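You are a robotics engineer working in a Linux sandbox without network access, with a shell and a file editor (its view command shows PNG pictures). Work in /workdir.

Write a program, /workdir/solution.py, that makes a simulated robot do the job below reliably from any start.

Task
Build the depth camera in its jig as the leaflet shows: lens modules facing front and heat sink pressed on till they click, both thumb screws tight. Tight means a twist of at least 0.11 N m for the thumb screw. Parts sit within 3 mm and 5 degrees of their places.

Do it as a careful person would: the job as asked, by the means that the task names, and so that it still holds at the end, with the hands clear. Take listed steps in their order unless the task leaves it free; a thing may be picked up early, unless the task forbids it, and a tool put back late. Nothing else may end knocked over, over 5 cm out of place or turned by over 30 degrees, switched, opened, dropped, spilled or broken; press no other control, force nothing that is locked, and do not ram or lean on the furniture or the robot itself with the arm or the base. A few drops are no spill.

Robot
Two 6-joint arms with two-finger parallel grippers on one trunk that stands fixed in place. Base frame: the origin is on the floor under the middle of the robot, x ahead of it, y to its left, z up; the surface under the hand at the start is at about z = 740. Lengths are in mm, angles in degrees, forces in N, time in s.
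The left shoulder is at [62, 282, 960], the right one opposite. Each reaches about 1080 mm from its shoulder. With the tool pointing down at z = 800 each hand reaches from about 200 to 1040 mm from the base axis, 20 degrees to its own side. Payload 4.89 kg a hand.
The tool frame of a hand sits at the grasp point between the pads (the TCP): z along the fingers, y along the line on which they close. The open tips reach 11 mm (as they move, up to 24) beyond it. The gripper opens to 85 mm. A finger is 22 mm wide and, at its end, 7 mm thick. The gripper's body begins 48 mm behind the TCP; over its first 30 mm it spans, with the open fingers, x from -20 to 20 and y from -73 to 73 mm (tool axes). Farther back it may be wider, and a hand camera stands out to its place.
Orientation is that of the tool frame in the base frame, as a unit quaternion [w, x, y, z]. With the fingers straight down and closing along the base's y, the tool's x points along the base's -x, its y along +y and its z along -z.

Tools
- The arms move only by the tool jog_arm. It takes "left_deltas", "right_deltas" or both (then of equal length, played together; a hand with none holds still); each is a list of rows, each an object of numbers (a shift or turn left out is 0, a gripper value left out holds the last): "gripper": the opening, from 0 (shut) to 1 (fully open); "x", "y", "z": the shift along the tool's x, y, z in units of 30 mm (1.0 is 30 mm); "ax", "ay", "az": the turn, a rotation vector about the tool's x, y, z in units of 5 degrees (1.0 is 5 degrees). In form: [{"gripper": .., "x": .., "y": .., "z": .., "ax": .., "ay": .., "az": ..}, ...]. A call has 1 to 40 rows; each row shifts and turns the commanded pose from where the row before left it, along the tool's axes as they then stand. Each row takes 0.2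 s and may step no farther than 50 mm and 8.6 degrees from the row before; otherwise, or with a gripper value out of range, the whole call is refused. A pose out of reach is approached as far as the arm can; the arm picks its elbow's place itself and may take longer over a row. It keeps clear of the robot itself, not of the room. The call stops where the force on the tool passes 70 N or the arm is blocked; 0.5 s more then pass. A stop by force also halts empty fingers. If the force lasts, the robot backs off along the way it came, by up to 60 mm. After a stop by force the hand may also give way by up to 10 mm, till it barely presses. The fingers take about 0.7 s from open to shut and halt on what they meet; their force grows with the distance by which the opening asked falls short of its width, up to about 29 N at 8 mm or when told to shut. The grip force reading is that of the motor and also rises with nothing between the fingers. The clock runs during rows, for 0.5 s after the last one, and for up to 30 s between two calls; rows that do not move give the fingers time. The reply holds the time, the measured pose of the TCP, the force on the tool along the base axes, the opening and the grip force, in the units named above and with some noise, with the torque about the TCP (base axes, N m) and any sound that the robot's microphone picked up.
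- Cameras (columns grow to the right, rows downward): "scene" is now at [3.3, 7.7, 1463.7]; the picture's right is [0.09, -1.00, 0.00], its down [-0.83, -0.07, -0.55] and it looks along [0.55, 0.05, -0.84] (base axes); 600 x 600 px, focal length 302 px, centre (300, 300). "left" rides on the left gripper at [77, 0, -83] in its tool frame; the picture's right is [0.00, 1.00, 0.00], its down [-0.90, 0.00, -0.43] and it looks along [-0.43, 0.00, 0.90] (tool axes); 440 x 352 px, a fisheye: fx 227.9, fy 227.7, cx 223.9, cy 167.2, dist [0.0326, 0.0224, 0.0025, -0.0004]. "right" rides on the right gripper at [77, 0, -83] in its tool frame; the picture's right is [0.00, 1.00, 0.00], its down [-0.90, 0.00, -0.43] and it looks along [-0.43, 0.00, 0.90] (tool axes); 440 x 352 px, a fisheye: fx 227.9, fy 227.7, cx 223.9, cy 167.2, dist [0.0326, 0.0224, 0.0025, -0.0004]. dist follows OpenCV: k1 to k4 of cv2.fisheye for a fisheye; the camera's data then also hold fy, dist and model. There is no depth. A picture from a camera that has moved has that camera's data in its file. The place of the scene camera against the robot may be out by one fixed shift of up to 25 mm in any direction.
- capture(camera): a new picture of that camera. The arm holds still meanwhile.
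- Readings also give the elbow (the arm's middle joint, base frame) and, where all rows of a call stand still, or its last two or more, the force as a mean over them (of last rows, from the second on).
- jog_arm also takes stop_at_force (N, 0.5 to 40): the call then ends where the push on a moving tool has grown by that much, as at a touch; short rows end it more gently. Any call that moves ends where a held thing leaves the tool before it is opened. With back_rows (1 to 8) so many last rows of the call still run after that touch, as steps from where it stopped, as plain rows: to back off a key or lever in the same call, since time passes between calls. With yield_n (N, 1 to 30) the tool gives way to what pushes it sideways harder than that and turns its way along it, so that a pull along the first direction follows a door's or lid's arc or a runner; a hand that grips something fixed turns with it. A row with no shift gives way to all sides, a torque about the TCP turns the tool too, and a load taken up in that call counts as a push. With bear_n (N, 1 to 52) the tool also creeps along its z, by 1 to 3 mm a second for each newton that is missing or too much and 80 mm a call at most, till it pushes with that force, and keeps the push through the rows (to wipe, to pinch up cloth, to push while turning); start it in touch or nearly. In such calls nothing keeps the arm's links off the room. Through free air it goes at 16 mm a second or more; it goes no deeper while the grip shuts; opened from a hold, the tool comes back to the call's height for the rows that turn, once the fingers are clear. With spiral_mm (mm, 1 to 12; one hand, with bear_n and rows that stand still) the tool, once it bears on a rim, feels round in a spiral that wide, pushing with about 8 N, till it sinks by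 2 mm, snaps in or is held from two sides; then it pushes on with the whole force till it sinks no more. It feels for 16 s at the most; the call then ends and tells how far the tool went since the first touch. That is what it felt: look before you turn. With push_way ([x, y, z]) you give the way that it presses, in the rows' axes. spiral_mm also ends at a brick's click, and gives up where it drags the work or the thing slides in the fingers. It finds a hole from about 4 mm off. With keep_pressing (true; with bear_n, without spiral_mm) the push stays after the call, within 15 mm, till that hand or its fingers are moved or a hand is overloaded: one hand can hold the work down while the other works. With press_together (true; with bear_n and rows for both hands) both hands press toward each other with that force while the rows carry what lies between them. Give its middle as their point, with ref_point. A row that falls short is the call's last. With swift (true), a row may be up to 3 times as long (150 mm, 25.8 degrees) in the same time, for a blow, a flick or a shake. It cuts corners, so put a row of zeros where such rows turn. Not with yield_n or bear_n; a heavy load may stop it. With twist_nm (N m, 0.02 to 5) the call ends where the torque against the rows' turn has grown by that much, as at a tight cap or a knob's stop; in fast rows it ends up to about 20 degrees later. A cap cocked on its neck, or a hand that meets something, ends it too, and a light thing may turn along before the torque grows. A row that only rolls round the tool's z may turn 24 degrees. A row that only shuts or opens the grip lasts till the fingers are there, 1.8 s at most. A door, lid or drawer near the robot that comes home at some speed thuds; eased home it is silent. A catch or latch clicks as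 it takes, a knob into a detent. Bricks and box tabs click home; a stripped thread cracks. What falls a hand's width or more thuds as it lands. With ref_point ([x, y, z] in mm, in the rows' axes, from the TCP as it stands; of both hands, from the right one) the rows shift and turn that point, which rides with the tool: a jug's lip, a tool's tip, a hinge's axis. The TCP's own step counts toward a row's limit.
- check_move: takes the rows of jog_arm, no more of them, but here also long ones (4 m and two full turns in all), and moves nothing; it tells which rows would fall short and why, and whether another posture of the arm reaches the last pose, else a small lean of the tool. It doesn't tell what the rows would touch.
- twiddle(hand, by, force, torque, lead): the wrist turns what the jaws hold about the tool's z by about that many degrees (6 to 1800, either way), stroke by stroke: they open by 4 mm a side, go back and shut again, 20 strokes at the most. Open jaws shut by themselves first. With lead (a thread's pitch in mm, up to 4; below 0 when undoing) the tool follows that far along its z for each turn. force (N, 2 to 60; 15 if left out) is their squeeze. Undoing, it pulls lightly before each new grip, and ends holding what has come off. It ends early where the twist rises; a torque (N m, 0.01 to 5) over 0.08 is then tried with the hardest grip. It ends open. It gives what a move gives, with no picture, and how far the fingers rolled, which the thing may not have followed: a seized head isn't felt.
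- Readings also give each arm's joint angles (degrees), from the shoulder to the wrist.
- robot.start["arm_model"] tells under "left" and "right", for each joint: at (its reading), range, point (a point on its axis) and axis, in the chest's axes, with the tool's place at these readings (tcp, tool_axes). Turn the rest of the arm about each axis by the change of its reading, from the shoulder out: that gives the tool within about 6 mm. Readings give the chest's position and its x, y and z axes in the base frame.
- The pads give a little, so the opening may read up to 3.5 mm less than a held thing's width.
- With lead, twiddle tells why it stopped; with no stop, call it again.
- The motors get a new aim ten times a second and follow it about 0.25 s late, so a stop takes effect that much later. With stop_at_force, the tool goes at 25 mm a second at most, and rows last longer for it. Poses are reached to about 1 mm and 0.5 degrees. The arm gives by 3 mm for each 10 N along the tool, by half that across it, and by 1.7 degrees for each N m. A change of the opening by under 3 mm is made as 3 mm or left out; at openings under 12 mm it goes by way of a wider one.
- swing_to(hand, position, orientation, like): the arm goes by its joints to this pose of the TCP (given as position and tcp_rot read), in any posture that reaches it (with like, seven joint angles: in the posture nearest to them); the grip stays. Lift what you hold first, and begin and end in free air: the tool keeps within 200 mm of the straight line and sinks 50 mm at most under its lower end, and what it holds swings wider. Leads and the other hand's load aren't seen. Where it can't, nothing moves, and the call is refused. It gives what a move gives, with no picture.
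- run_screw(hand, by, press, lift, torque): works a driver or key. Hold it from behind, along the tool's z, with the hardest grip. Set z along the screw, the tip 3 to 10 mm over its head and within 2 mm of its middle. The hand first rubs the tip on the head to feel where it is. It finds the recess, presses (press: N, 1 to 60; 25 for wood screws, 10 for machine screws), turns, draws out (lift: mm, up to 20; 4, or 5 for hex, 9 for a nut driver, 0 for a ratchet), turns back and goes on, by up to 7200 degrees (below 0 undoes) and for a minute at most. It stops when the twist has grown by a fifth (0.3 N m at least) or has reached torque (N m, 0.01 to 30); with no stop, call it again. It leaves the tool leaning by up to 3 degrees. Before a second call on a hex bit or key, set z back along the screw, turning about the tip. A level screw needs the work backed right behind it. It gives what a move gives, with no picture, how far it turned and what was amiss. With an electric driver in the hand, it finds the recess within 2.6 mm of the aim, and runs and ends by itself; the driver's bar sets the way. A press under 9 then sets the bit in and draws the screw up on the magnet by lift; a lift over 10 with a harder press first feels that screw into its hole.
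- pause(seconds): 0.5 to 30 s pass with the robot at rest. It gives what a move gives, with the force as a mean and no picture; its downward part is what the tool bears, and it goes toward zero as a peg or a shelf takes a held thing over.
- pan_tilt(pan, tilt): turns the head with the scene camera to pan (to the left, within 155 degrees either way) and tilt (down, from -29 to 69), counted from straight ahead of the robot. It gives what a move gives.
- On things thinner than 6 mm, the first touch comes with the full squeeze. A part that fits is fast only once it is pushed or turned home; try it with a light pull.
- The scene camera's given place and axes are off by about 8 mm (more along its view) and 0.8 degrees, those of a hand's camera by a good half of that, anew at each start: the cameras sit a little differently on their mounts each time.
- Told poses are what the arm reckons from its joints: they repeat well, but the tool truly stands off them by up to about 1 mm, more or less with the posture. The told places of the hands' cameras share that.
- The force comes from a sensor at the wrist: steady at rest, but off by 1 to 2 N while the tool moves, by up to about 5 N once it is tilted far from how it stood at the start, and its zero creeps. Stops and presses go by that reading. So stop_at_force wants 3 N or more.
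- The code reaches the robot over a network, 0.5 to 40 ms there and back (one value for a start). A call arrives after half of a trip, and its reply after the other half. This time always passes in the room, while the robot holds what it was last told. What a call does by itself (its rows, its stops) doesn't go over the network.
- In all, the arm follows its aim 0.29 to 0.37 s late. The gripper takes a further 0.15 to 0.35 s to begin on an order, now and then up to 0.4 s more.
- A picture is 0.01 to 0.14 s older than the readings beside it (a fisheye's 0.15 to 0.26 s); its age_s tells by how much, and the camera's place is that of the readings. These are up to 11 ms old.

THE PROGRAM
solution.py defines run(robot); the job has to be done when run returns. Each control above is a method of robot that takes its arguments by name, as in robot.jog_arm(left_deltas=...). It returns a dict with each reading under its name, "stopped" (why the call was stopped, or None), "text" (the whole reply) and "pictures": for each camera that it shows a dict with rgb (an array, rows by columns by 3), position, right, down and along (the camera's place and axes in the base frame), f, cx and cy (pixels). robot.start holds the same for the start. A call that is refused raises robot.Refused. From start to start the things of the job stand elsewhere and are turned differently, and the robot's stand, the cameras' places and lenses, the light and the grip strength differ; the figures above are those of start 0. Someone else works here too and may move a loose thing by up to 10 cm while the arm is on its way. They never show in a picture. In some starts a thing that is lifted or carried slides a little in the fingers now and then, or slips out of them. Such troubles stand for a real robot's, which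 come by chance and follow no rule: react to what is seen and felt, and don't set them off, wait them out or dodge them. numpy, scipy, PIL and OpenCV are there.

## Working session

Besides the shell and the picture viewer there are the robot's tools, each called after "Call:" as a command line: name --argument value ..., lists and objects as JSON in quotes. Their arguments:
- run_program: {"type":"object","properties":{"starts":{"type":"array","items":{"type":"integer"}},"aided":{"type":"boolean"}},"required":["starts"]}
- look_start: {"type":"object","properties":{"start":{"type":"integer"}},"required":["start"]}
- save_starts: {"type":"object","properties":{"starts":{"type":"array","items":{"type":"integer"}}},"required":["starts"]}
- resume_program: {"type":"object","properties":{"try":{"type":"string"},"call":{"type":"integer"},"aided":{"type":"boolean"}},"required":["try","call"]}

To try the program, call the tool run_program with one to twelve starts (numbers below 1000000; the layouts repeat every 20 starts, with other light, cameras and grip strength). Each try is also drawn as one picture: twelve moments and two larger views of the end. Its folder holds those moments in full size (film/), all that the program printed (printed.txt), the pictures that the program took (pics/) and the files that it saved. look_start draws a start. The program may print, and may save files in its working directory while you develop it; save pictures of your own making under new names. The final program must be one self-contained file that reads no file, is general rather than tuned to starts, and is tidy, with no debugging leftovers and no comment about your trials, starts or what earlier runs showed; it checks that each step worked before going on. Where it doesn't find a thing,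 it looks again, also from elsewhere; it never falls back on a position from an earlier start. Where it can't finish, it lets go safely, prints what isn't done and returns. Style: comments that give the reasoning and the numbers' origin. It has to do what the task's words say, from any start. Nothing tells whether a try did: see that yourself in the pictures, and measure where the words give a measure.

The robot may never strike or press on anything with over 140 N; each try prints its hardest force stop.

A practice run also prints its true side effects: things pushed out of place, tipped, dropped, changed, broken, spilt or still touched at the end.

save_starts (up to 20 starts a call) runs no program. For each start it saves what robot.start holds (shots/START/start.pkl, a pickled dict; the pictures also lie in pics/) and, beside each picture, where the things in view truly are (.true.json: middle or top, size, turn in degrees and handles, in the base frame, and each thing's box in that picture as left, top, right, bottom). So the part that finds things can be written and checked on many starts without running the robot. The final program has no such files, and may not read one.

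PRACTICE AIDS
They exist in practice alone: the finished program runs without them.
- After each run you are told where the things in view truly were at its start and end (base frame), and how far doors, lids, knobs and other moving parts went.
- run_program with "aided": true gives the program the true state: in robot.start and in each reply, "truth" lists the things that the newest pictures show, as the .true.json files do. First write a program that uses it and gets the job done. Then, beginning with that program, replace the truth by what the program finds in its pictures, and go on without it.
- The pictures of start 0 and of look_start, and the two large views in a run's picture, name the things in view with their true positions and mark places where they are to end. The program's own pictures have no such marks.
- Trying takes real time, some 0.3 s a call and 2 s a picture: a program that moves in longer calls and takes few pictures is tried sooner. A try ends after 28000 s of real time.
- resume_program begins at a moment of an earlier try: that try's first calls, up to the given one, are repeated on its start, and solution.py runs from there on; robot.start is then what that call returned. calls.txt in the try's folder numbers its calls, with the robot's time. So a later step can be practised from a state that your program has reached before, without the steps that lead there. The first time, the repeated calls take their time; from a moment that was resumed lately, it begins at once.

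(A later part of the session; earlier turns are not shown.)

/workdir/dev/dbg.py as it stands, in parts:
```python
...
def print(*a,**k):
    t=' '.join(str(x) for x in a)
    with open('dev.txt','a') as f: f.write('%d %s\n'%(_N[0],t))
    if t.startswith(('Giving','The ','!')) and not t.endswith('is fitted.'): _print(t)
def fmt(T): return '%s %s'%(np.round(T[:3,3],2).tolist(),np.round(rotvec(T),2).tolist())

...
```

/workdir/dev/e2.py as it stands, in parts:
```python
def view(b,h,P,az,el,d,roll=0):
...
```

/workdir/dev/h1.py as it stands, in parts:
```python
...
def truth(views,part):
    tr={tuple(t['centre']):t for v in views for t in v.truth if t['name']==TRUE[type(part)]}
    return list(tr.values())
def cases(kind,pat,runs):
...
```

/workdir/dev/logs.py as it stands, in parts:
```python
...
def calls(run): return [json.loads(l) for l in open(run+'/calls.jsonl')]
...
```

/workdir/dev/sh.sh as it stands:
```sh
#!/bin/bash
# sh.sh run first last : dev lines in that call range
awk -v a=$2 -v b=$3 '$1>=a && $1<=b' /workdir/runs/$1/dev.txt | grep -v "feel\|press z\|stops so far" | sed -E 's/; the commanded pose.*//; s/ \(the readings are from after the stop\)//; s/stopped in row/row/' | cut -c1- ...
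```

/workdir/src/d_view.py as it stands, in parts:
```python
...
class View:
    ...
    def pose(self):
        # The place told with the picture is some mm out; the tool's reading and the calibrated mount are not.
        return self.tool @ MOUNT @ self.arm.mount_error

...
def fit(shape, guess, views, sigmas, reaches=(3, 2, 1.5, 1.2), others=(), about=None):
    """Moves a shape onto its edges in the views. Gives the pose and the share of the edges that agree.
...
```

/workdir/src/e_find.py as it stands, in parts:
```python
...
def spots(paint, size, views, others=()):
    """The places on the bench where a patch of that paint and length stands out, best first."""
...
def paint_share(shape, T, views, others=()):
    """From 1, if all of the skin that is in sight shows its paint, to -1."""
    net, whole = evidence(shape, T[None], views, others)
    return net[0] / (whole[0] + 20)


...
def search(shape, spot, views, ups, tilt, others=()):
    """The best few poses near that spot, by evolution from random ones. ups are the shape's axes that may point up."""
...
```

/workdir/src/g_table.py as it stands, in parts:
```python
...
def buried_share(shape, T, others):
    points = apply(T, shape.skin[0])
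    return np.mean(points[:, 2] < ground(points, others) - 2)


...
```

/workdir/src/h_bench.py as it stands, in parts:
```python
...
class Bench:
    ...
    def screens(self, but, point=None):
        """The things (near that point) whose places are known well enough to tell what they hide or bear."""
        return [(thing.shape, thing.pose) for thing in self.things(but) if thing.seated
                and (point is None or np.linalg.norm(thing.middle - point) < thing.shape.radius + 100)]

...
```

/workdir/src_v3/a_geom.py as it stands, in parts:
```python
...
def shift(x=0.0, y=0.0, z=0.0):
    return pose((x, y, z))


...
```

```bash
cd /workdir; awk '/cover is fitted/{f=1} f' runs/021_start66/dev.txt | grep -v "feel\|>>" | cut -c1-230 | head -70
```

```text
497 The cover is fitted.
506 make_out left thumb screw [ 577. -197.  762.] -> [576.49, -197.36, 761.26] [-0.0, -0.0, -0.0] tilt 0 sure 0.63
507 plan left thumb screw cost 2 open 31.6 seat pick [576.49, -197.36, 788.67] [-23.49, 178.46, -0.0] lean 0 roll 5 end [642.49, 170.81, 817.41] [46.98, -173.76, -0.0] lean 0 roll -6 room 3.2
509 hover left thumb screw [0.1, 0.19, -0.0] [0.0, -0.0, -0.0] share 0.68 paint 0.75
511 gripped 18.0 31.5 [-0.82 -0.54  1.4 ] missed [-0.31  0.05  0.03]
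516 The left thumb screw: DROP row 10.
520 sightings left thumb screw [(0.41, [640.0, 192.0, 762.0]), (0.11, [549.0, 191.0, 765.0]), (0.56, [627.0, 65.0, 759.0]), (0.32, [744.0, 103.0, 751.0]), (0.14, [753.0, 126.0, 752.0]), (0.18, [743.0, 109.0, 754.0]), (-0.12, [527.
529 make_out left thumb screw [627.  65. 759.] -> [622.23, 78.44, 756.48] [71.73, 67.67, -71.73] tilt 90 sure 0.42
538 make_out left thumb screw [640. 192. 762.] -> [658.34, 179.39, 754.92] [-69.59, 69.09, 69.59] tilt 90 sure 0.00
547 make_out left thumb screw [744. 103. 751.] -> [747.84, 108.31, 749.84] [11.07, 56.01, -20.5] tilt 57 sure 0.26
556 make_out left thumb screw [743. 109. 754.] -> [744.57, 111.57, 764.37] [15.89, 88.97, -15.9] tilt 90 sure 0.00
565 make_out left thumb screw [ 511. -216.  748.] -> [516.81, -192.2, 761.14] [0.0, 0.0, -0.0] tilt 0 sure 0.59
566 plan left thumb screw cost 2 open 31.6 seat pick [516.81, -192.2, 788.55] [23.49, -178.46, -0.0] lean 0 roll 4 end [642.49, 170.81, 817.41] [46.98, -173.76, -0.0] lean 0 roll -6 room 3.1
568 hover left thumb screw [-0.07, 0.05, -0.0] [-0.0, -0.0, -0.0] share 0.63 paint 0.75
570 gripped 18.0 30.4 [-1.89 -0.22  1.8 ] missed [-0.12 -0.09  0.05]
573 in hand left thumb screw [-0.36, -0.04, -0.28] [0.0, -0.11, 0.0] 0.53 paint 0.58 gap 18.0
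573 base [0.06, 0.05, 0.01] [-0.0, -0.0, 0.01] 0.74
575 lowered 0.51 aside [0.0, 0.0, 0.0] [0.0, 0.0, 0.0] dxy [ 0.27 -0.28] F [0.9 0.1 1. ] [0.0, -0.17, 0.01]
576 twiddled z 29.70 dxy [ 1.51 -0.01] None [-1.45  0.18  1.32] 2050.0
577 twiddled z 28.10 dxy [-0.09 -0.11] None [-0.67 -0.04  1.09] 1150.0
578 twiddled z 27.10 dxy [ 0.61 -0.41] the twist at the wrist rose to the torque asked for [-1.45 -0.9   1.11] 790.0
588 base now [-0.13, 0.22, -0.01] [0.0, 0.0, 0.67] 0.70
588 confirm left thumb screw [-0.17, -0.45, 0.06] [-0.02, -0.07, 0.02] beside 0.4 above 0.1 turned 0.1 share 0.78 paint 0.76
588 The left thumb screw is fitted.
592 sightings right thumb screw [(0.64, [646.0, 173.0, 803.0]), (0.37, [762.0, 126.0, 750.0]), (0.51, [626.0, 66.0, 753.0]), (0.38, [755.0, 113.0, 755.0]), (-0.02, [536.0, 191.0, 760.0]), (0.28, [760.0, 125.0, 755.0]), (0.4, [646.
601 make_out right thumb screw [646. 173. 803.] -> [642.63, 170.41, 804.1] [0.0, 180.0, -0.0] tilt 180 sure 0.53
610 make_out right thumb screw [626.  66. 753.] -> [626.41, 69.08, 760.31] [126.3, 2.14, -126.3] tilt 90 sure 0.56
611 nudge right thumb screw [635.52, 49.52, 784.05] [-155.88, 90.0, 0.0] [-8. 13.  0.]
615 nudged stopped in row 5 (right hand): the force on the tool changed by as much as was asked; the commanded pose now lies on the row's line, as far along as the tool got [-0.6 -2.9  0.9] [632.8, 53.6, 783.6] [155.68, -89.89, 0.
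626 make_out right thumb screw [622.  73. 760.] -> [625.18, 70.02, 760.43] [126.43, 1.86, -126.43] tilt 90 sure 0.56
627 nudge right thumb screw [628.98, 47.73, 784.16] [-142.8, 109.58, 0.0] [-4. 14.  0.]
631 nudged stopped in row 5 (right hand): the force on the tool changed by as much as was asked; the commanded pose now lies on the row's line, as far along as the tool got [-0.4 -2.1  1.1] [628.1, 51.3, 784.3] [142.16, -109.67, 0
642 make_out right thumb screw [622.  74. 760.] -> [624.61, 70.25, 760.7] [126.91, 0.83, -126.89] tilt 90 sure 0.52
643 nudge right thumb screw [633.68, 50.79, 784.43] [-155.88, 90.0, 0.0] [-8. 13.  0.]
647 nudged stopped in row 5 (right hand): the force on the tool changed by as much as was asked; the commanded pose now lies on the row's line, as far along as the tool got [-0.7 -2.5  0.9] [631.7, 53.1, 783.6] [155.66, -90.16, 0.
658 make_out right thumb screw [620.  73. 761.] -> [623.7, 70.17, 760.55] [126.4, 1.93, -126.4] tilt 90 sure 0.60
659 nudge right thumb screw [632.8, 50.63, 784.29] [-155.88, 90.0, 0.0] [-8. 13.  0.]
663 nudged stopped in row 5 (right hand): the force on the tool changed by as much as was asked; the commanded pose now lies on the row's line, as far along as the tool got [-1.  -2.1  0.5] [630.8, 53.3, 784.3] [155.68, -89.89, 0.
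674 make_out right thumb screw [620.  73. 760.] -> [623.5, 69.96, 760.57] [127.12, 0.36, -127.11] tilt 90 sure 0.55
675 nudge right thumb screw [632.56, 50.54, 784.31] [-155.88, 90.0, 0.0] [-8. 13.  0.]
679 nudged stopped in row 5 (right hand): the force on the tool changed by as much as was asked; the commanded pose now lies on the row's line, as far along as the tool got [-0.1 -2.3  1.2] [630.3, 53.5, 784.8] [155.48, -90.23, 0.
690 make_out right thumb screw [619.  73. 761.] -> [623.19, 70.1, 760.82] [126.53, 1.64, -126.53] tilt 90 sure 0.58
691 nudge right thumb screw [632.28, 50.57, 784.56] [-155.88, 90.0, 0.0] [-8. 13.  0.]
695 nudged stopped in row 5 (right hand): the force on the tool changed by as much as was asked; the commanded pose now lies on the row's line, as far along as the tool got [-0.7 -2.6  1.1] [630.5, 53.3, 784.2] [155.56, -90.1, 0.1
706 make_out right thumb screw [619.  73. 761.] -> [622.83, 70.08, 760.29] [126.45, 1.79, -126.47] tilt 90 sure 0.56
707 nudge right thumb screw [631.93, 50.54, 784.03] [-155.88, 90.0, 0.0] [-8. 13.  0.]
711 nudged stopped in row 5 (right hand): the force on the tool changed by as much as was asked; the commanded pose now lies on the row's line, as far along as the tool got [-0.9 -2.1  0.8] [630.5, 53.6, 783.6] [155.78, -89.94, 0.
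722 make_out right thumb screw [619.  73. 760.] -> [622.03, 70.14, 760.81] [127.18, 0.21, -127.18] tilt 90 sure 0.61
723 nudge right thumb screw [614.1, 48.56, 781.05] [-109.58, 142.8, 0.0] [ 4. 14.  0.]
727 nudged stopped in row 4 (right hand): the force on the tool changed by as much as was asked; the commanded pose now lies on the row's line, as far along as the tool got [-1.7 -1.4  0.9] [614.8, 49.8, 780.7] [109.36, -142.4, 0.
738 make_out right thumb screw [621.  71. 761.] -> [622.24, 69.88, 760.28] [126.99, 0.66, -126.97] tilt 90 sure 0.56
739 nudge right thumb screw [631.3, 50.43, 784.01] [-155.88, 90.0, 0.0] [-8. 13.  0.]
743 nudged stopped in row 5 (right hand): the force on the tool changed by as much as was asked; the commanded pose now lies on the row's line, as far along as the tool got [-0.3 -1.5  0.1] [629.5, 53.1, 783.4] [155.58, -90.29, 0.
754 make_out right thumb screw [618.  73. 760.] -> [621.85, 70.17, 760.42] [126.5, 1.69, -126.52] tilt 90 sure 0.56
755 nudge right thumb screw [630.94, 50.64, 784.16] [-155.88, 90.0, 0.0] [-8. 13.  0.]
759 nudged stopped in row 5 (right hand): the force on the tool changed by as much as was asked; the commanded pose now lies on the row's line, as far along as the tool got [-0.4 -1.9  0.3] [629.4, 53.4, 783.4] [155.38, -90.18, 0.
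770 make_out right thumb screw [618.  73. 760.] -> [621.32, 70.05, 760.76] [126.69, 1.31, -126.68] tilt 90 sure 0.60
771 nudge right thumb screw [630.41, 50.55, 781.0] [-155.88, 90.0, 0.0] [-8. 13.  0.]
775 nudged stopped in row 5 (right hand): the force on the tool changed by as much as was asked; the commanded pose now lies on the row's line, as far along as the tool got [-0.9 -1.5  0.3] [628.6, 53.0, 780.9] [155.66, -90.16, 0.
786 make_out right thumb screw [617.  72. 761.] -> [621.21, 70.23, 760.33] [127.04, 0.55, -127.02] tilt 90 sure 0.62
787 nudge right thumb screw [630.27, 50.79, 784.06] [-155.88, 90.0, 0.0] [-8. 13.  0.]
791 nudged stopped in row 5 (right hand): the force on the tool changed by as much as was asked; the commanded pose now lies on the row's line, as far along as the tool got [-0.4 -2.6  0.3] [628.9, 53.6, 783.2] [155.76, -89.75, 0.
802 make_out right thumb screw [618.  73. 760.] -> [620.11, 69.86, 759.95] [126.74, 1.18, -126.74] tilt 90 sure 0.51
803 nudge right thumb screw [629.19, 50.38, 783.68] [-155.88, 90.0, 0.0] [-8. 13.  0.]
807 nudged stopped in row 5 (right hand): the force on the tool changed by as much as was asked; the commanded pose now lies on the row's line, as far along as the tool got [-1.  -1.7  0.8] [627.6, 53.1, 783.3] [155.68, -89.89, 0.
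818 make_out right thumb screw [616.  73. 760.] -> [620.41, 70.05, 758.19] [116.63, 0.84, -136.28] tilt 81 sure 0.48
819 nudge right thumb screw [624.24, 47.77, 782.17] [-142.8, 109.58, 0.0] [-4. 14.  0.]
823 nudged stopped in row 5 (right hand): the force on the tool changed by as much as was asked; the commanded pose now lies on the row's line, as far along as the tool got [-2.  -1.3  0. ] [623.7, 51.0, 781.6] [142.4, -109.54, 0.
834 make_out right thumb screw [618.  73. 758.] -> [620.2, 70.03, 758.94] [119.27, 2.6, -132.3] tilt 84 sure 0.45
835 nudge right thumb screw [629.34, 50.39, 782.82] [-155.88, 90.0, 0.0] [-8. 13.  0.]
```

```bash
cd /workdir; cat dev/r3.py | head -20; python3 dev/r3.py 021_start66 602 610 620 70 760 70 && echo ok
```

```text
exec(open('/workdir/dev/data.py').read())
# r3 run first last x y z mm [size]: crops by call number
if os.path.exists('v/a.png'): os.remove('v/a.png')
run='runs/'+sys.argv[1].replace('runs/',''); arms,V=load(run,logged=True); a,b=int(sys.argv[2]),int(sys.argv[3]); P=[float(x) for x in sys.argv[4:7]]; mm=float(sys.argv[7])
size=int(sys.argv[8]) if len(sys.argv)>8 else 300
ims=[label(crop(v,P,mm,size),'%d '%v.call+[s for s in v.stack if s not in('look','look_closely','<listcomp>')][0]) for v in V if a<=v.call<=b and np.linalg.norm(v.tool[:3,3]-P)<260]
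print(len(ims)); cv2.imwrite('v/a.png',tile(ims,min(len(ims),1280//size)))
3
ok
```

```bash
cd /workdir; dev/sh.sh 021_start75 341 900 190 | grep -v ">>" | head -75
```

```text
349 make_out left thumb screw [ 696. -334.  763.] -> [698.57, -331.73, 761.17] [-0.01, -0.0, -0.0] tilt 0 sure 0.56
350 plan left thumb screw cost 2 open 31.6 seat pick [698.57, -331.72, 788.57] [0.0, 180.0, -0.01] lean 0 roll 4 end [792.93, 18.53, 817.41] [23.6, -178.45, -0.0] lean 0 roll -7 room 3.2
352 hover left thumb screw [0.09, -0.17, -0.0] [0.0, -0.0, 0.0] share 0.65 paint 0.74
354 gripped 18.1 41.7 [-1.13 -0.97 -0.08] missed [ 0.04 -0.3  -0.14]
359 The left thumb screw: DROP row 13.
363 sightings left thumb screw [(-0.07, [813.0, -80.0, 763.0]), (0.14, [935.0, 65.0, 747.0]), (0.34, [770.0, -330.0, 751.0]), (0.05, [941.0, 84.0, 749.0]), (-0.14, [936.0, 73.0, 750.0])]
372 make_out left thumb screw [ 770. -330.  751.] -> [768.05, -319.6, 753.4] [0.0, -0.0, -0.0] tilt 0 sure 0.52
373 plan left thumb screw cost 3 open 31.6 seat pick [768.05, -319.6, 780.81] [46.59, 173.87, 0.0] lean 0 roll -27 end [792.93, 18.53, 817.41] [23.6, -178.45, -0.0] lean 0 roll -7 room 3.1
375 hover left thumb screw [0.36, -0.21, -0.0] [-0.0, -0.0, 0.0] share 0.63 paint 0.74
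377 gripped 18.1 41.6 [-1.33 -1.21 -0.1 ] missed [-0.06  0.13  0.13]
380 in hand left thumb screw [-0.15, 0.01, -0.05] [-0.0, -0.09, -0.0] 0.53 paint 0.68 gap 18.1
380 base [-0.05, 0.21, -0.0] [0.0, 0.0, -0.09] 0.73
382 lowered -0.25 aside [0.0, 0.0, 0.0] [0.0, 0.0, 0.0] dxy [0.47 0.34] F [0.4 0.7 1.3] [0.05, -0.21, 0.0]
383 twiddled z 30.34 dxy [-0.03  0.07] None [-1.15 -1.18  0.27] 2060.0
384 twiddled z 28.84 dxy [0.77 0.67] None [-1.2  -1.57 -0.46] 1160.0
385 twiddled z 29.24 dxy [0.87 0.47] the twist at the wrist rose to the torque asked for [-2.1  -2.04  0.16] 800.0
397 base now [0.26, 0.09, 0.0] [-0.0, -0.0, 0.11] 0.67
397 confirm left thumb screw [-0.03, -0.26, 0.01] [-0.03, -0.02, 0.01] beside 0.2 above 0.0 turned 0.0 share 0.71 paint 0.76
397 The left thumb screw is fitted.
401 sightings right thumb screw [(0.68, [791.0, 22.0, 802.0]), (-0.2, [814.0, -81.0, 772.0]), (0.41, [934.0, 65.0, 749.0]), (0.24, [938.0, 84.0, 748.0]), (-0.16, [810.0, 39.0, 756.0]), (0.23
412 make_out right thumb screw [791.  22. 802.] -> [793.71, 18.45, 790.18] [0.0, -0.0, 0.0] tilt 0 sure 0.00
422 make_out right thumb screw [934.  65. 749.] -> [920.87, 61.27, 763.35] [10.36, 68.05, -15.19] tilt 69 sure 0.48
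505 plan right thumb screw cost 259 open 31.6 rest pick [915.53, 62.94, 782.33] [21.66, 142.22, -7.12] lean 36 roll -3 end [619.06, 176.55, 773.61] [119.27, 119.27, -15.7] lean 15 roll -79 r
507 hover right thumb screw [0.21, -1.79, 0.54] [-0.21, 0.0, 0.08] share 0.34 paint 0.14
509 gripped 12.7 0.2 [-2.26 -0.18  0.02] missed [0.34 0.3  0.69]
511 The right thumb screw: the fingers shut to 12.7 mm, not to 17.6.
521 make_out right thumb screw [923.  59. 764.] -> [936.85, 58.61, 760.12] [11.0, 55.4, -20.63] tilt 56 sure 0.41
525 sightings right thumb screw [(0.23, [956.0, 91.0, 748.0]), (0.04, [796.0, 23.0, 802.0]), (0.26, [945.0, 60.0, 750.0]), (0.02, [953.0, 85.0, 749.0])]
535 make_out right thumb screw [945.  60. 750.] -> [944.67, 69.78, 749.99] [10.93, 54.16, -21.04] tilt 55 sure 0.26
545 make_out right thumb screw [956.  91. 748.] -> [941.57, 79.81, 765.46] [11.1, 57.83, -19.8] tilt 59 sure 0.34
557 make_out right thumb screw [796.  23. 802.] -> [793.42, 18.55, 803.69] [0.0, 179.99, -0.0] tilt 180 sure 0.49
581 make_out right thumb screw [953.  85. 749.] -> [952.08, 81.54, 773.64] [-109.0, 31.52, 109.0] tilt 90 sure 0.00
585 sightings right thumb screw [(0.12, [806.0, 42.0, 760.0]), (-0.13, [951.0, 70.0, 749.0]), (-0.03, [687.0, 449.0, 750.0]), (-0.65, [993.0, -169.0, 752.0]), (-0.46, [952.0, 72.0, 748.0]), 
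597 make_out right thumb screw [806.  42. 760.] -> [808.17, 27.88, 754.77] [-68.85, 69.56, 68.85] tilt 90 sure 0.00
607 make_out right thumb screw [687. 449. 750.] -> [675.35, 455.02, 752.7] [-0.0, 180.0, -0.0] tilt 180 sure 0.28
630 make_out right thumb screw [951.  70. 749.] -> [943.58, 73.51, 758.34] [10.72, 57.53, -19.25] tilt 58 sure 0.35
640 make_out right thumb screw [ 993. -169.  752.] -> [983.69, -163.75, 753.53] [54.49, 104.76, -34.71] tilt 115 sure 0.00
644 sightings right thumb screw [(0.37, [692.0, -83.0, 755.0]), (0.45, [806.0, -83.0, 756.0]), (-0.95, [821.0, 48.0, 759.0]), (-0.45, [675.0, 21.0, 769.0])]
653 make_out right thumb screw [806. -83. 756.] -> [806.3, -70.74, 757.56] [69.08, 69.4, -69.09] tilt 90 sure 0.00
662 make_out right thumb screw [692. -83. 755.] -> [678.31, -76.55, 764.54] [-76.57, 118.41, 30.12] tilt 137 sure 0.18
671 make_out right thumb screw [675.  21. 769.] -> [680.23, 35.38, 760.17] [70.63, 68.41, -70.63] tilt 90 sure 0.05
683 make_out right thumb screw [821.  48. 759.] -> [807.87, 41.89, 756.35] [72.45, 73.07, -66.58] tilt 95 sure 0.33
688 sightings right thumb screw [(0.21, [675.0, -72.0, 758.0]), (-0.47, [817.0, -29.0, 753.0]), (-0.25, [693.0, 41.0, 756.0]), (-0.46, [807.0, 41.0, 756.0]), (-1.2, [949.0, 55.0, 749.0]), (-
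698 make_out right thumb screw [675. -72. 758.] -> [681.09, -67.64, 760.15] [47.66, 47.19, -81.17] tilt 61 sure 0.19
707 make_out right thumb screw [693.  41. 756.] -> [672.79, 27.48, 764.49] [0.3, 88.11, -0.31] tilt 88 sure 0.16
716 make_out right thumb screw [807.  41. 756.] -> [813.16, 39.2, 762.34] [111.15, 28.53, -111.15] tilt 90 sure 0.21
727 make_out right thumb screw [817. -29. 753.] -> [829.23, -46.19, 747.88] [0.1, 66.26, -0.16] tilt 66 sure 0.00
737 make_out right thumb screw [675. 454. 745.] -> [675.25, 464.64, 743.63] [70.02, 68.81, -70.01] tilt 90 sure 0.33
750 sightings right thumb screw [(0.18, [806.0, -80.0, 761.0]), (-0.04, [689.0, -82.0, 760.0]), (-0.77, [674.0, 6.0, 765.0])]
759 make_out right thumb screw [806. -80. 761.] -> [807.33, -84.28, 755.6] [-67.34, 67.32, 70.53] tilt 87 sure 0.21
768 make_out right thumb screw [689. -82. 760.] -> [683.48, -68.0, 760.4] [49.08, 50.09, -78.68] tilt 64 sure 0.19
777 make_out right thumb screw [674.   6. 765.] -> [676.14, 16.8, 765.25] [-8.06, 146.45, 2.42] tilt 147 sure 0.26
790 sightings right thumb screw [(-0.3, [687.0, 39.0, 764.0]), (-0.85, [807.0, 36.0, 760.0]), (-1.35, [677.0, 552.0, 748.0]), (-1.26, [681.0, 453.0, 748.0])]
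800 make_out right thumb screw [687.  39. 764.] -> [673.76, 31.97, 755.32] [-0.47, 90.0, 0.47] tilt 90 sure 0.00
810 make_out right thumb screw [681. 453. 748.] -> [675.39, 464.49, 745.23] [66.23, 65.34, -72.11] tilt 85 sure 0.38
811 plan right thumb screw cost 169 open 31.6 seat pick [675.14, 446.3, 769.72] [-114.2, -112.65, -25.46] lean 25 roll -106 end [771.41, -55.43, 814.41] [15.56, 119.21, -8.98] lean 60 roll 1
813 hover right thumb screw [0.06, 0.36, 0.71] [0.03, 0.0, -0.0] share 0.50 paint 0.40
815 The right thumb screw: the left arm stopped: row 12 (left hand): the force on the tool changed by as much as was asked
824 make_out right thumb screw [676. 462. 745.] -> [675.24, 460.94, 752.7] [0.0, -180.0, -0.0] tilt 180 sure 0.28
828 sightings right thumb screw [(1.33, [677.0, 546.0, 746.0]), (1.1, [825.0, 632.0, 752.0]), (1.0, [680.0, 454.0, 748.0]), (0.73, [772.0, 656.0, 748.0])]
837 make_out right thumb screw [677. 546. 746.] -> [684.73, 552.03, 752.7] [0.0, 180.0, -0.0] tilt 180 sure 0.19
846 make_out right thumb screw [825. 632. 752.] -> [826.65, 642.39, 748.06] [57.1, 51.06, -83.43] tilt 69 sure 0.01
855 make_out right thumb screw [680. 454. 748.] -> [675.36, 465.53, 743.26] [69.6, 69.08, -69.6] tilt 90 sure 0.36
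864 make_out right thumb screw [772. 656. 748.] -> [778.9, 639.28, 761.38] [-69.79, 68.95, 69.79] tilt 90 sure 0.00
868 sightings right thumb screw [(0.89, [675.0, 554.0, 744.0]), (0.71, [686.0, 555.0, 749.0]), (0.91, [822.0, 630.0, 749.0]), (0.5, [677.0, 456.0, 751.0]), (0.34, [762.0, 670.0, 747.0])]
877 make_out right thumb screw [822. 630. 749.] -> [831.55, 628.95, 749.0] [-126.4, 1.93, 126.39] tilt 90 sure 0.44
884 plan right thumb screw cost 161 open 31.6 seat pick [812.36, 629.54, 770.14] [2.29, 149.98, -0.61] lean 30 roll -27 end [782.99, -79.63, 813.41] [-116.89, -67.66, -67.49] lean 60 roll -9
886 hover right thumb screw [-0.0, -0.08, -0.82] [0.09, -0.0, 0.0] share 0.72 paint 0.90
888 The right thumb screw: the left arm stopped: row 3 (left hand): the force on the tool changed by as much as was asked
897 make_out right thumb screw [830. 629. 749.] -> [823.09, 629.05, 755.25] [8.2, 156.01, -1.73] tilt 156 sure 0.00
```

View /workdir/v/a.png

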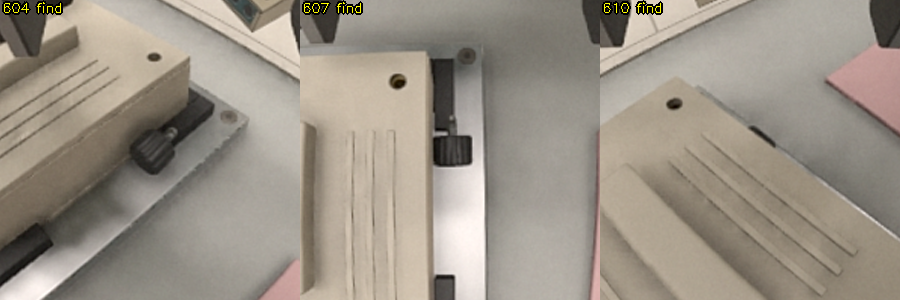

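```bash
cd /workdir; cat > dev/tr.py <<'E'
# tr.py run name-regex [first last]: the true track of a thing in an aided run
import json,sys,re,numpy as np
last={}
a,b=(int(sys.argv[3]),int(sys.argv[4])) if len(sys.argv)>3 else (0,1e9)
for n,l in enumerate(open(f'/workdir/runs/{sys.argv[1]}/calls.jsonl'),1):
    d=json.loads(l)
    for t in d.get('truth',[]):
        if re.search(sys.argv[2],t['name']) and a<=n<=b:
            k=tuple(np.round(np.array(t['centre'])/2).astype(int))
            if all(np.abs(np.subtract(k,o)).max()>1 for o in last): print(n,t['name'],np.round(t['centre'],1).tolist(),'tilt',t.get('tilt'),'size',t.get('size'))
            last[k]=n
E
python3 dev/tr.py 021_start75 screw; python3 dev/tr.py 021_start73 screw;  python3 dev/tr.py 021_start75 "leaflet|plug" | head -20
```

```text
1 thumb screw [696.0, -333.0, 763.0] tilt 0 size [18.0, 18.0, 23.0]
1 thumb screw [765.0, -320.0, 756.0] tilt 0 size [18.0, 18.0, 23.0]
257 thumb screw [699.0, -331.0, 763.0] tilt 0 size [18.0, 18.0, 23.0]
257 thumb screw [768.0, -318.0, 756.0] tilt 0 size [18.0, 18.0, 23.0]
355 thumb screw [699.0, -331.0, 773.0] tilt 0 size [18.0, 18.0, 23.0]
356 thumb screw [818.0, 211.0, 749.0] tilt 90 size [18.0, 18.0, 23.0]
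357 thumb screw [826.0, 490.0, 749.0] tilt 90 size [18.0, 18.0, 23.0]
358 thumb screw [829.0, 611.0, 749.0] tilt 90 size [18.0, 18.0, 23.0]
359 thumb screw [829.0, 630.0, 749.0] tilt 90 size [18.0, 18.0, 23.0]
378 thumb screw [768.0, -319.0, 766.0] tilt 0 size [18.0, 18.0, 23.0]
379 thumb screw [792.0, 19.0, 823.0] tilt 0 size [18.0, 18.0, 23.0]
381 thumb screw [792.0, 19.0, 811.0] tilt 0 size [18.0, 18.0, 23.0]
382 thumb screw [793.0, 20.0, 797.0] tilt 0 size [18.0, 18.0, 23.0]
384 thumb screw [793.0, 20.0, 793.0] tilt 0 size [18.0, 18.0, 23.0]
1 thumb screw [637.0, -386.0, 763.0] tilt 0 size [18.0, 18.0, 23.0]
1 thumb screw [672.0, -392.0, 754.0] tilt 90 size [18.0, 18.0, 23.0]
343 thumb screw [637.0, -386.0, 773.0] tilt 0 size [18.0, 18.0, 23.0]
344 thumb screw [678.0, -285.0, 754.0] tilt 90 size [18.0, 18.0, 23.0]
366 thumb screw [679.0, -286.0, 765.0] tilt 90 size [18.0, 18.0, 23.0]
367 thumb screw [793.0, -30.0, 821.0] tilt 1 size [18.0, 18.0, 23.0]
369 thumb screw [793.0, -30.0, 810.0] tilt 1 size [18.0, 18.0, 23.0]
370 thumb screw [794.0, -30.0, 797.0] tilt 0 size [18.0, 18.0, 23.0]
387 thumb screw [793.0, -29.0, 793.0] tilt 0 size [18.0, 18.0, 23.0]
417 thumb screw [672.0, -392.0, 764.0] tilt 90 size [18.0, 18.0, 23.0]
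418 thumb screw [794.0, -109.0, 823.0] tilt 0 size [18.0, 18.0, 23.0]
420 thumb screw [794.0, -109.0, 811.0] tilt 0 size [18.0, 18.0, 23.0]
421 thumb screw [794.0, -109.0, 797.0] tilt 0 size [18.0, 18.0, 23.0]
438 thumb screw [793.0, -110.0, 793.0] tilt 0 size [18.0, 18.0, 23.0]
1 black plug [680.0, 459.0, 746.0] tilt 90 size [13.0, 12.0, 50.0]
1 black plug [680.0, 551.0, 746.0] tilt 90 size [13.0, 12.0, 50.0]
1 green plug [680.0, 590.0, 746.0] tilt 90 size [18.0, 12.0, 49.0]
2 camera leaflet [1011.0, 54.0, 873.0] tilt 0 size [420.0, 193.0, 265.0]
508 camera leaflet [1023.0, 52.0, 873.0] tilt 0 size [420.0, 193.0, 265.0]
```

```bash
cd /workdir; dev/sh.sh 021_start75 884 1300 170 | grep -v ">>" | head -42; python3 dev/r3.py 021_start75 869 900 829 630 749 130 && echo ok
```

```text
884 plan right thumb screw cost 161 open 31.6 seat pick [812.36, 629.54, 770.14] [2.29, 149.98, -0.61] lean 30 roll -27 end [782.99, -79.63, 813.41] [-116.89, -67.66, -67
886 hover right thumb screw [-0.0, -0.08, -0.82] [0.09, -0.0, 0.0] share 0.72 paint 0.90
888 The right thumb screw: the left arm stopped: row 3 (left hand): the force on the tool changed by as much as was asked
897 make_out right thumb screw [830. 629. 749.] -> [823.09, 629.05, 755.25] [8.2, 156.01, -1.73] tilt 156 sure 0.00
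901 sightings right thumb screw [(0.95, [675.0, 554.0, 746.0]), (0.99, [826.0, 633.0, 751.0]), (0.89, [675.0, 463.0, 745.0]), (-0.1, [556.0, 470.0, 750.0]), (-0.68, [957.
910 make_out right thumb screw [826. 633. 751.] -> [832.1, 629.01, 748.84] [-119.29, 1.13, 133.71] tilt 83 sure 0.40
911 plan right thumb screw cost 158 open 31.6 seat pick [811.21, 629.41, 767.18] [169.61, -1.6, 59.19] lean 38 roll 153 end [779.77, -53.41, 817.05] [35.01, 131.24, -14.5
913 hover right thumb screw [-0.03, -0.48, -0.25] [0.04, -0.0, -0.0] share 0.70 paint 0.81
915 The right thumb screw: the left arm stopped: row 3 (left hand): the force on the tool passed its limit at 76 N
924 make_out right thumb screw [830. 630. 749.] -> [832.29, 628.95, 748.83] [119.17, 0.41, -134.51] tilt 83 sure 0.01
928 sightings right thumb screw [(0.96, [675.0, 555.0, 747.0]), (0.98, [826.0, 633.0, 754.0]), (0.84, [676.0, 463.0, 747.0]), (-0.57, [957.0, 269.0, 752.0])]
937 make_out right thumb screw [826. 633. 754.] -> [831.38, 628.9, 749.0] [-126.51, 1.68, 126.51] tilt 90 sure 0.45
938 plan right thumb screw cost 178 open 31.6 seat pick [804.25, 629.62, 762.93] [155.22, -2.06, 89.61] lean 60 roll 153 end [781.43, -54.36, 821.34] [38.84, 145.59, -10.
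940 The right thumb screw: the left arm stopped: row 24 (left hand): the force on the tool passed its limit at 93 N
949 make_out right thumb screw [829. 629. 749.] -> [827.43, 640.61, 747.13] [40.31, 47.57, -73.18] tilt 58 sure 0.00
953 sightings right thumb screw [(1.08, [675.0, 555.0, 745.0]), (1.08, [822.0, 630.0, 746.0]), (0.95, [686.0, 463.0, 746.0]), (0.16, [578.0, 560.0, 761.0]), (0.05, [558.0
962 make_out right thumb screw [822. 630. 746.] -> [833.17, 628.93, 749.0] [-126.4, 1.89, 126.43] tilt 90 sure 0.47
975 plan right thumb screw cost 182 open 31.6 seat pick [806.1, 629.74, 766.26] [2.02, 135.0, -0.84] lean 45 roll -27 end [802.11, -46.34, 821.29] [69.32, -119.75, 28.71]
977 The right thumb screw: the left arm stopped: row 23 (left hand): the force on the tool passed its limit at 70 N
986 make_out right thumb screw [831. 629. 749.] -> [833.15, 631.87, 747.78] [-46.9, 22.35, 122.05] tilt 42 sure 0.00
990 sightings right thumb screw [(0.96, [674.0, 554.0, 745.0]), (1.1, [821.0, 629.0, 747.0]), (0.77, [675.0, 462.0, 747.0]), (0.19, [576.0, 555.0, 753.0]), (-0.25, [556.0
999 make_out right thumb screw [821. 629. 747.] -> [831.59, 628.95, 749.0] [-126.51, 1.69, 126.51] tilt 90 sure 0.37
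1008 make_out right thumb screw [674. 554. 745.] -> [685.09, 552.34, 752.7] [-0.0, -179.99, -0.01] tilt 180 sure 0.22
1017 make_out right thumb screw [675. 462. 747.] -> [675.48, 455.96, 752.7] [0.0, -180.0, 0.0] tilt 180 sure 0.25
1026 make_out right thumb screw [576. 555. 753.] -> [594.38, 557.89, 753.54] [89.16, 86.05, -56.68] tilt 115 sure 0.00
1035 make_out right thumb screw [556. 467. 749.] -> [568.91, 455.67, 749.0] [-57.04, 76.27, 57.04] tilt 90 sure 0.00
1039 sightings right thumb screw [(0.59, [676.0, 552.0, 751.0]), (0.4, [824.0, 633.0, 754.0]), (0.35, [680.0, 462.0, 755.0])]
1048 make_out right thumb screw [676. 552. 751.] -> [675.78, 556.39, 746.65] [69.88, 68.9, -69.88] tilt 90 sure 0.29
1057 make_out right thumb screw [824. 633. 754.] -> [831.23, 629.09, 751.36] [-126.26, 2.22, 126.27] tilt 90 sure 0.01
1066 make_out right thumb screw [680. 462. 755.] -> [675.61, 464.9, 745.2] [70.62, 68.41, -70.62] tilt 90 sure 0.36
1071 sightings right thumb screw [(0.39, [694.0, -84.0, 756.0]), (0.46, [806.0, -84.0, 758.0])]
1080 make_out right thumb screw [806. -84. 758.] -> [806.2, -70.83, 758.11] [69.33, 69.25, -69.34] tilt 90 sure 0.00
1089 make_out right thumb screw [694. -84. 756.] -> [680.01, -67.91, 760.66] [50.35, 50.1, -79.73] tilt 65 sure 0.23
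1094 sightings right thumb screw [(0.08, [675.0, -71.0, 759.0]), (-0.4, [817.0, -29.0, 755.0]), (-0.01, [683.0, 32.0, 761.0]), (-0.5, [950.0, 54.0, 750.0]), (-1.39, [686.
1104 make_out right thumb screw [675. -71. 759.] -> [682.07, -68.17, 754.57] [46.26, 27.27, -111.8] tilt 45 sure 0.19
1113 make_out right thumb screw [683.  32. 761.] -> [685.56, 26.21, 765.92] [-131.88, 1.53, 121.17] tilt 95 sure 0.27
1124 make_out right thumb screw [817. -29. 755.] -> [829.47, -38.77, 747.87] [0.19, 66.23, -0.29] tilt 66 sure 0.00
1135 make_out right thumb screw [950.  54. 750.] -> [943.61, 70.64, 751.31] [11.01, 57.29, -19.86] tilt 58 sure 0.31
1144 make_out right thumb screw [686. 454. 746.] -> [686.5, 451.83, 749.0] [-69.8, 68.94, 69.8] tilt 90 sure 0.30
1157 sightings right thumb screw [(-0.2, [801.0, -83.0, 759.0]), (0.21, [807.0, -80.0, 761.0]), (-0.69, [673.0, 5.0, 765.0])]
1168 make_out right thumb screw [807. -80. 761.] -> [805.99, -70.52, 749.0] [69.67, 69.03, -69.67] tilt 90 sure 0.00
1177 make_out right thumb screw [801. -83. 759.] -> [807.29, -84.17, 755.92] [-68.82, 69.59, 68.81] tilt 90 sure 0.33
8
ok
```

View /workdir/v/a.png

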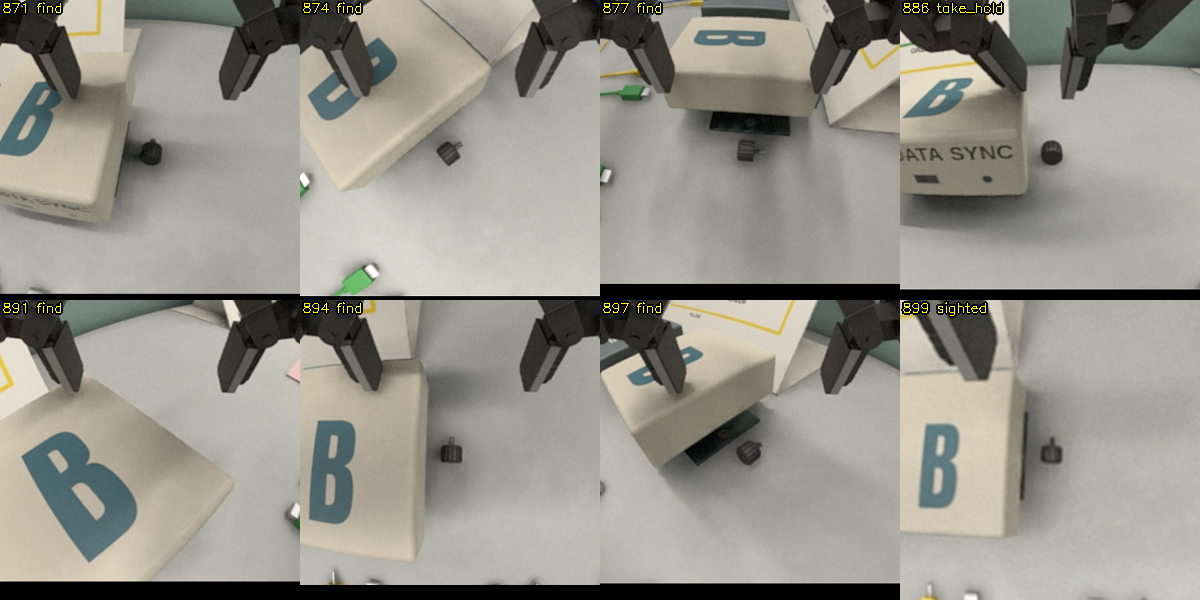

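```bash
cd /workdir; grep -h "^28 sightings\|^2[0-9] sightings\|^3[0-9] sightings" runs/021_start*/dev.txt | grep "\[\]" ; grep "^28 sightings face" runs/016_start51/dev.txt runs/020_start61/dev.txt runs/020_start63/dev.txt | cut -c1-200; grep "^28 sightings.*screw" runs/020_start57/dev.txt | cut -c1-200; cat dev/h3.py; cat > /tmp/t.py <<'E'
import sys; sys.argv=['x']
exec(open('/workdir/dev/h1.py').read())
for r in ('016_start51','020_start61','020_start63'):
  for run,n,b,part,views,point,V,L in cases('see','face plate',[r]):
    if n>45: break
    t=truth(views,part)[0]['centre']; print(run,t,[s.round().tolist() for s in spots(part.paint,part.size,views,b.screens(part))][:4],[s.round().tolist() for s in spots(part.paint,part.size,views)][:4])
    for spot in spots(part.paint,part.size,views,b.screens(part))[:2]:
        nearest=sorted(views,key=lambda view: np.linalg.norm(view.pose[:3, 3] - spot))[:2]; S=b.screens(part,spot)
        T=search(part.shape,spot,nearest,part.ups,np.mean(part.tilts),S)[0][0]
        T,share=fit(part.shape,T,nearest,[3,3,3,6,6,6],others=S,about=T@shift(*part.shape.centre))
        print('  ',fmt(T),share,paint_share(part.shape,T,nearest,S),buried_share(part.shape,T,S))
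E
python3 /tmp/t.py
```

```text
runs/016_start51/dev.txt:28 sightings face plate [(1.11, [527.0, -173.0, 759.0]), (-2.14, [723.0, 708.0, 756.0])]
runs/020_start61/dev.txt:28 sightings face plate [(0.86, [522.0, -206.0, 758.0])]
runs/020_start63/dev.txt:28 sightings face plate [(1.2, [411.0, -260.0, 757.0])]
28 sightings left thumb screw [(1.42, [631.0, -208.0, 760.0]), (1.31, [571.0, -211.0, 759.0]), (0.05, [536.0, 33.0, 752.0])]
28 sightings right thumb screw [(1.32, [571.0, -211.0, 759.0]), (0.96, [634.0, -206.0, 762.0]), (0.15, [537.0, 32.0, 752.0])]
# h3.py run part call ...: sightings drawn
sys_argv=__import__('sys').argv; A=sys_argv[1:]; sys_argv[0]='x'
exec(open('/workdir/dev/h1.py').read()); ims=[]
for spec in A:
  r,p,c=spec.split(':')
  for run,n,b,part,views,point,V,L in cases('see',p,[r]):
    if n!=int(c): continue
    C=calls('runs/'+run); near=np.array(C[part.fell-2][part.side+'_position']) if not any(part.fell<k<n and x.startswith('sightings') for k,x in L) else None
    part.pose=None; S=b.sightings(part,views,near); tr=min(truth(views,part),key=lambda t:np.linalg.norm(t['centre']-b.case.middle))['centre']
    for v in sorted(views,key=lambda v:np.linalg.norm(v.pose[:3,3]-tr))[:2]:
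        im=v.rgb[...,::-1].copy(); im=cv2.resize(im,None,fx=2,fy=2,interpolation=cv2.INTER_CUBIC)[::-1,::-1].copy()
        for i,T in enumerate(S):
            q=v.size*2-1-2*v.project(apply(T,part.shape.hull))-.5
            cv2.polylines(im,[cv2.convexHull(q.round().astype(np.int32))],True,(0,255,255),1); cv2.putText(im,str(i),tuple(q.max(0).astype(int)),0,.5,(0,0,255),2)
        c0=np.clip(v.size*2-2*v.project(np.array([tr]))[0],[210,180],[670,524]).astype(int); ims.append(im[c0[1]-180:c0[1]+180,c0[0]-210:c0[0]+210])
cv2.imwrite('v/a.png',tile(ims,4))
016_start51 [529.0, -174.0, 761.0] [[526.0, -177.0, 765.0], [736.0, 393.0, 757.0], [712.0, 708.0, 752.0]] [[523.0, -177.0, 752.0], [736.0, 396.0, 752.0], [712.0, 708.0, 752.0]]
   [527.11, -172.5, 757.95] [2.16, 4.09, 82.11] 0.6235413671715065 0.4114033751677919 0.4076086956521739
   [749.61, 411.29, 757.07] [-9.43, -2.44, 43.41] 0.1285737785397256 -0.5397859443852258 0.02717391304347826
020_start61 [523.0, -206.0, 761.0] [[586.0, 195.0, 757.0], [520.0, -195.0, 765.0]] [[586.0, 195.0, 752.0], [517.0, -198.0, 752.0]]
   [584.69, 172.18, 760.03] [1.56, -8.86, 69.96] 0.18654508291787245 -0.5992082469454656 0.0
   [521.0, -201.71, 760.19] [-4.68, 5.46, -88.85] 0.6805018053989313 0.41229999040457904 0.30434782608695654
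020_start63 [415.0, -259.0, 761.0] [[412.0, -264.0, 765.0], [565.0, 174.0, 757.0]] [[409.0, -267.0, 752.0], [565.0, 174.0, 752.0]]
   [411.68, -256.01, 755.61] [-3.4, 4.37, -88.29] 0.6316813339279124 0.43467205147265053 0.43478260869565216
   [576.39, 192.57, 761.63] [14.02, -14.06, -105.95] 0.23311978451740792 -0.6963290969906633 0.03260869565217391
```

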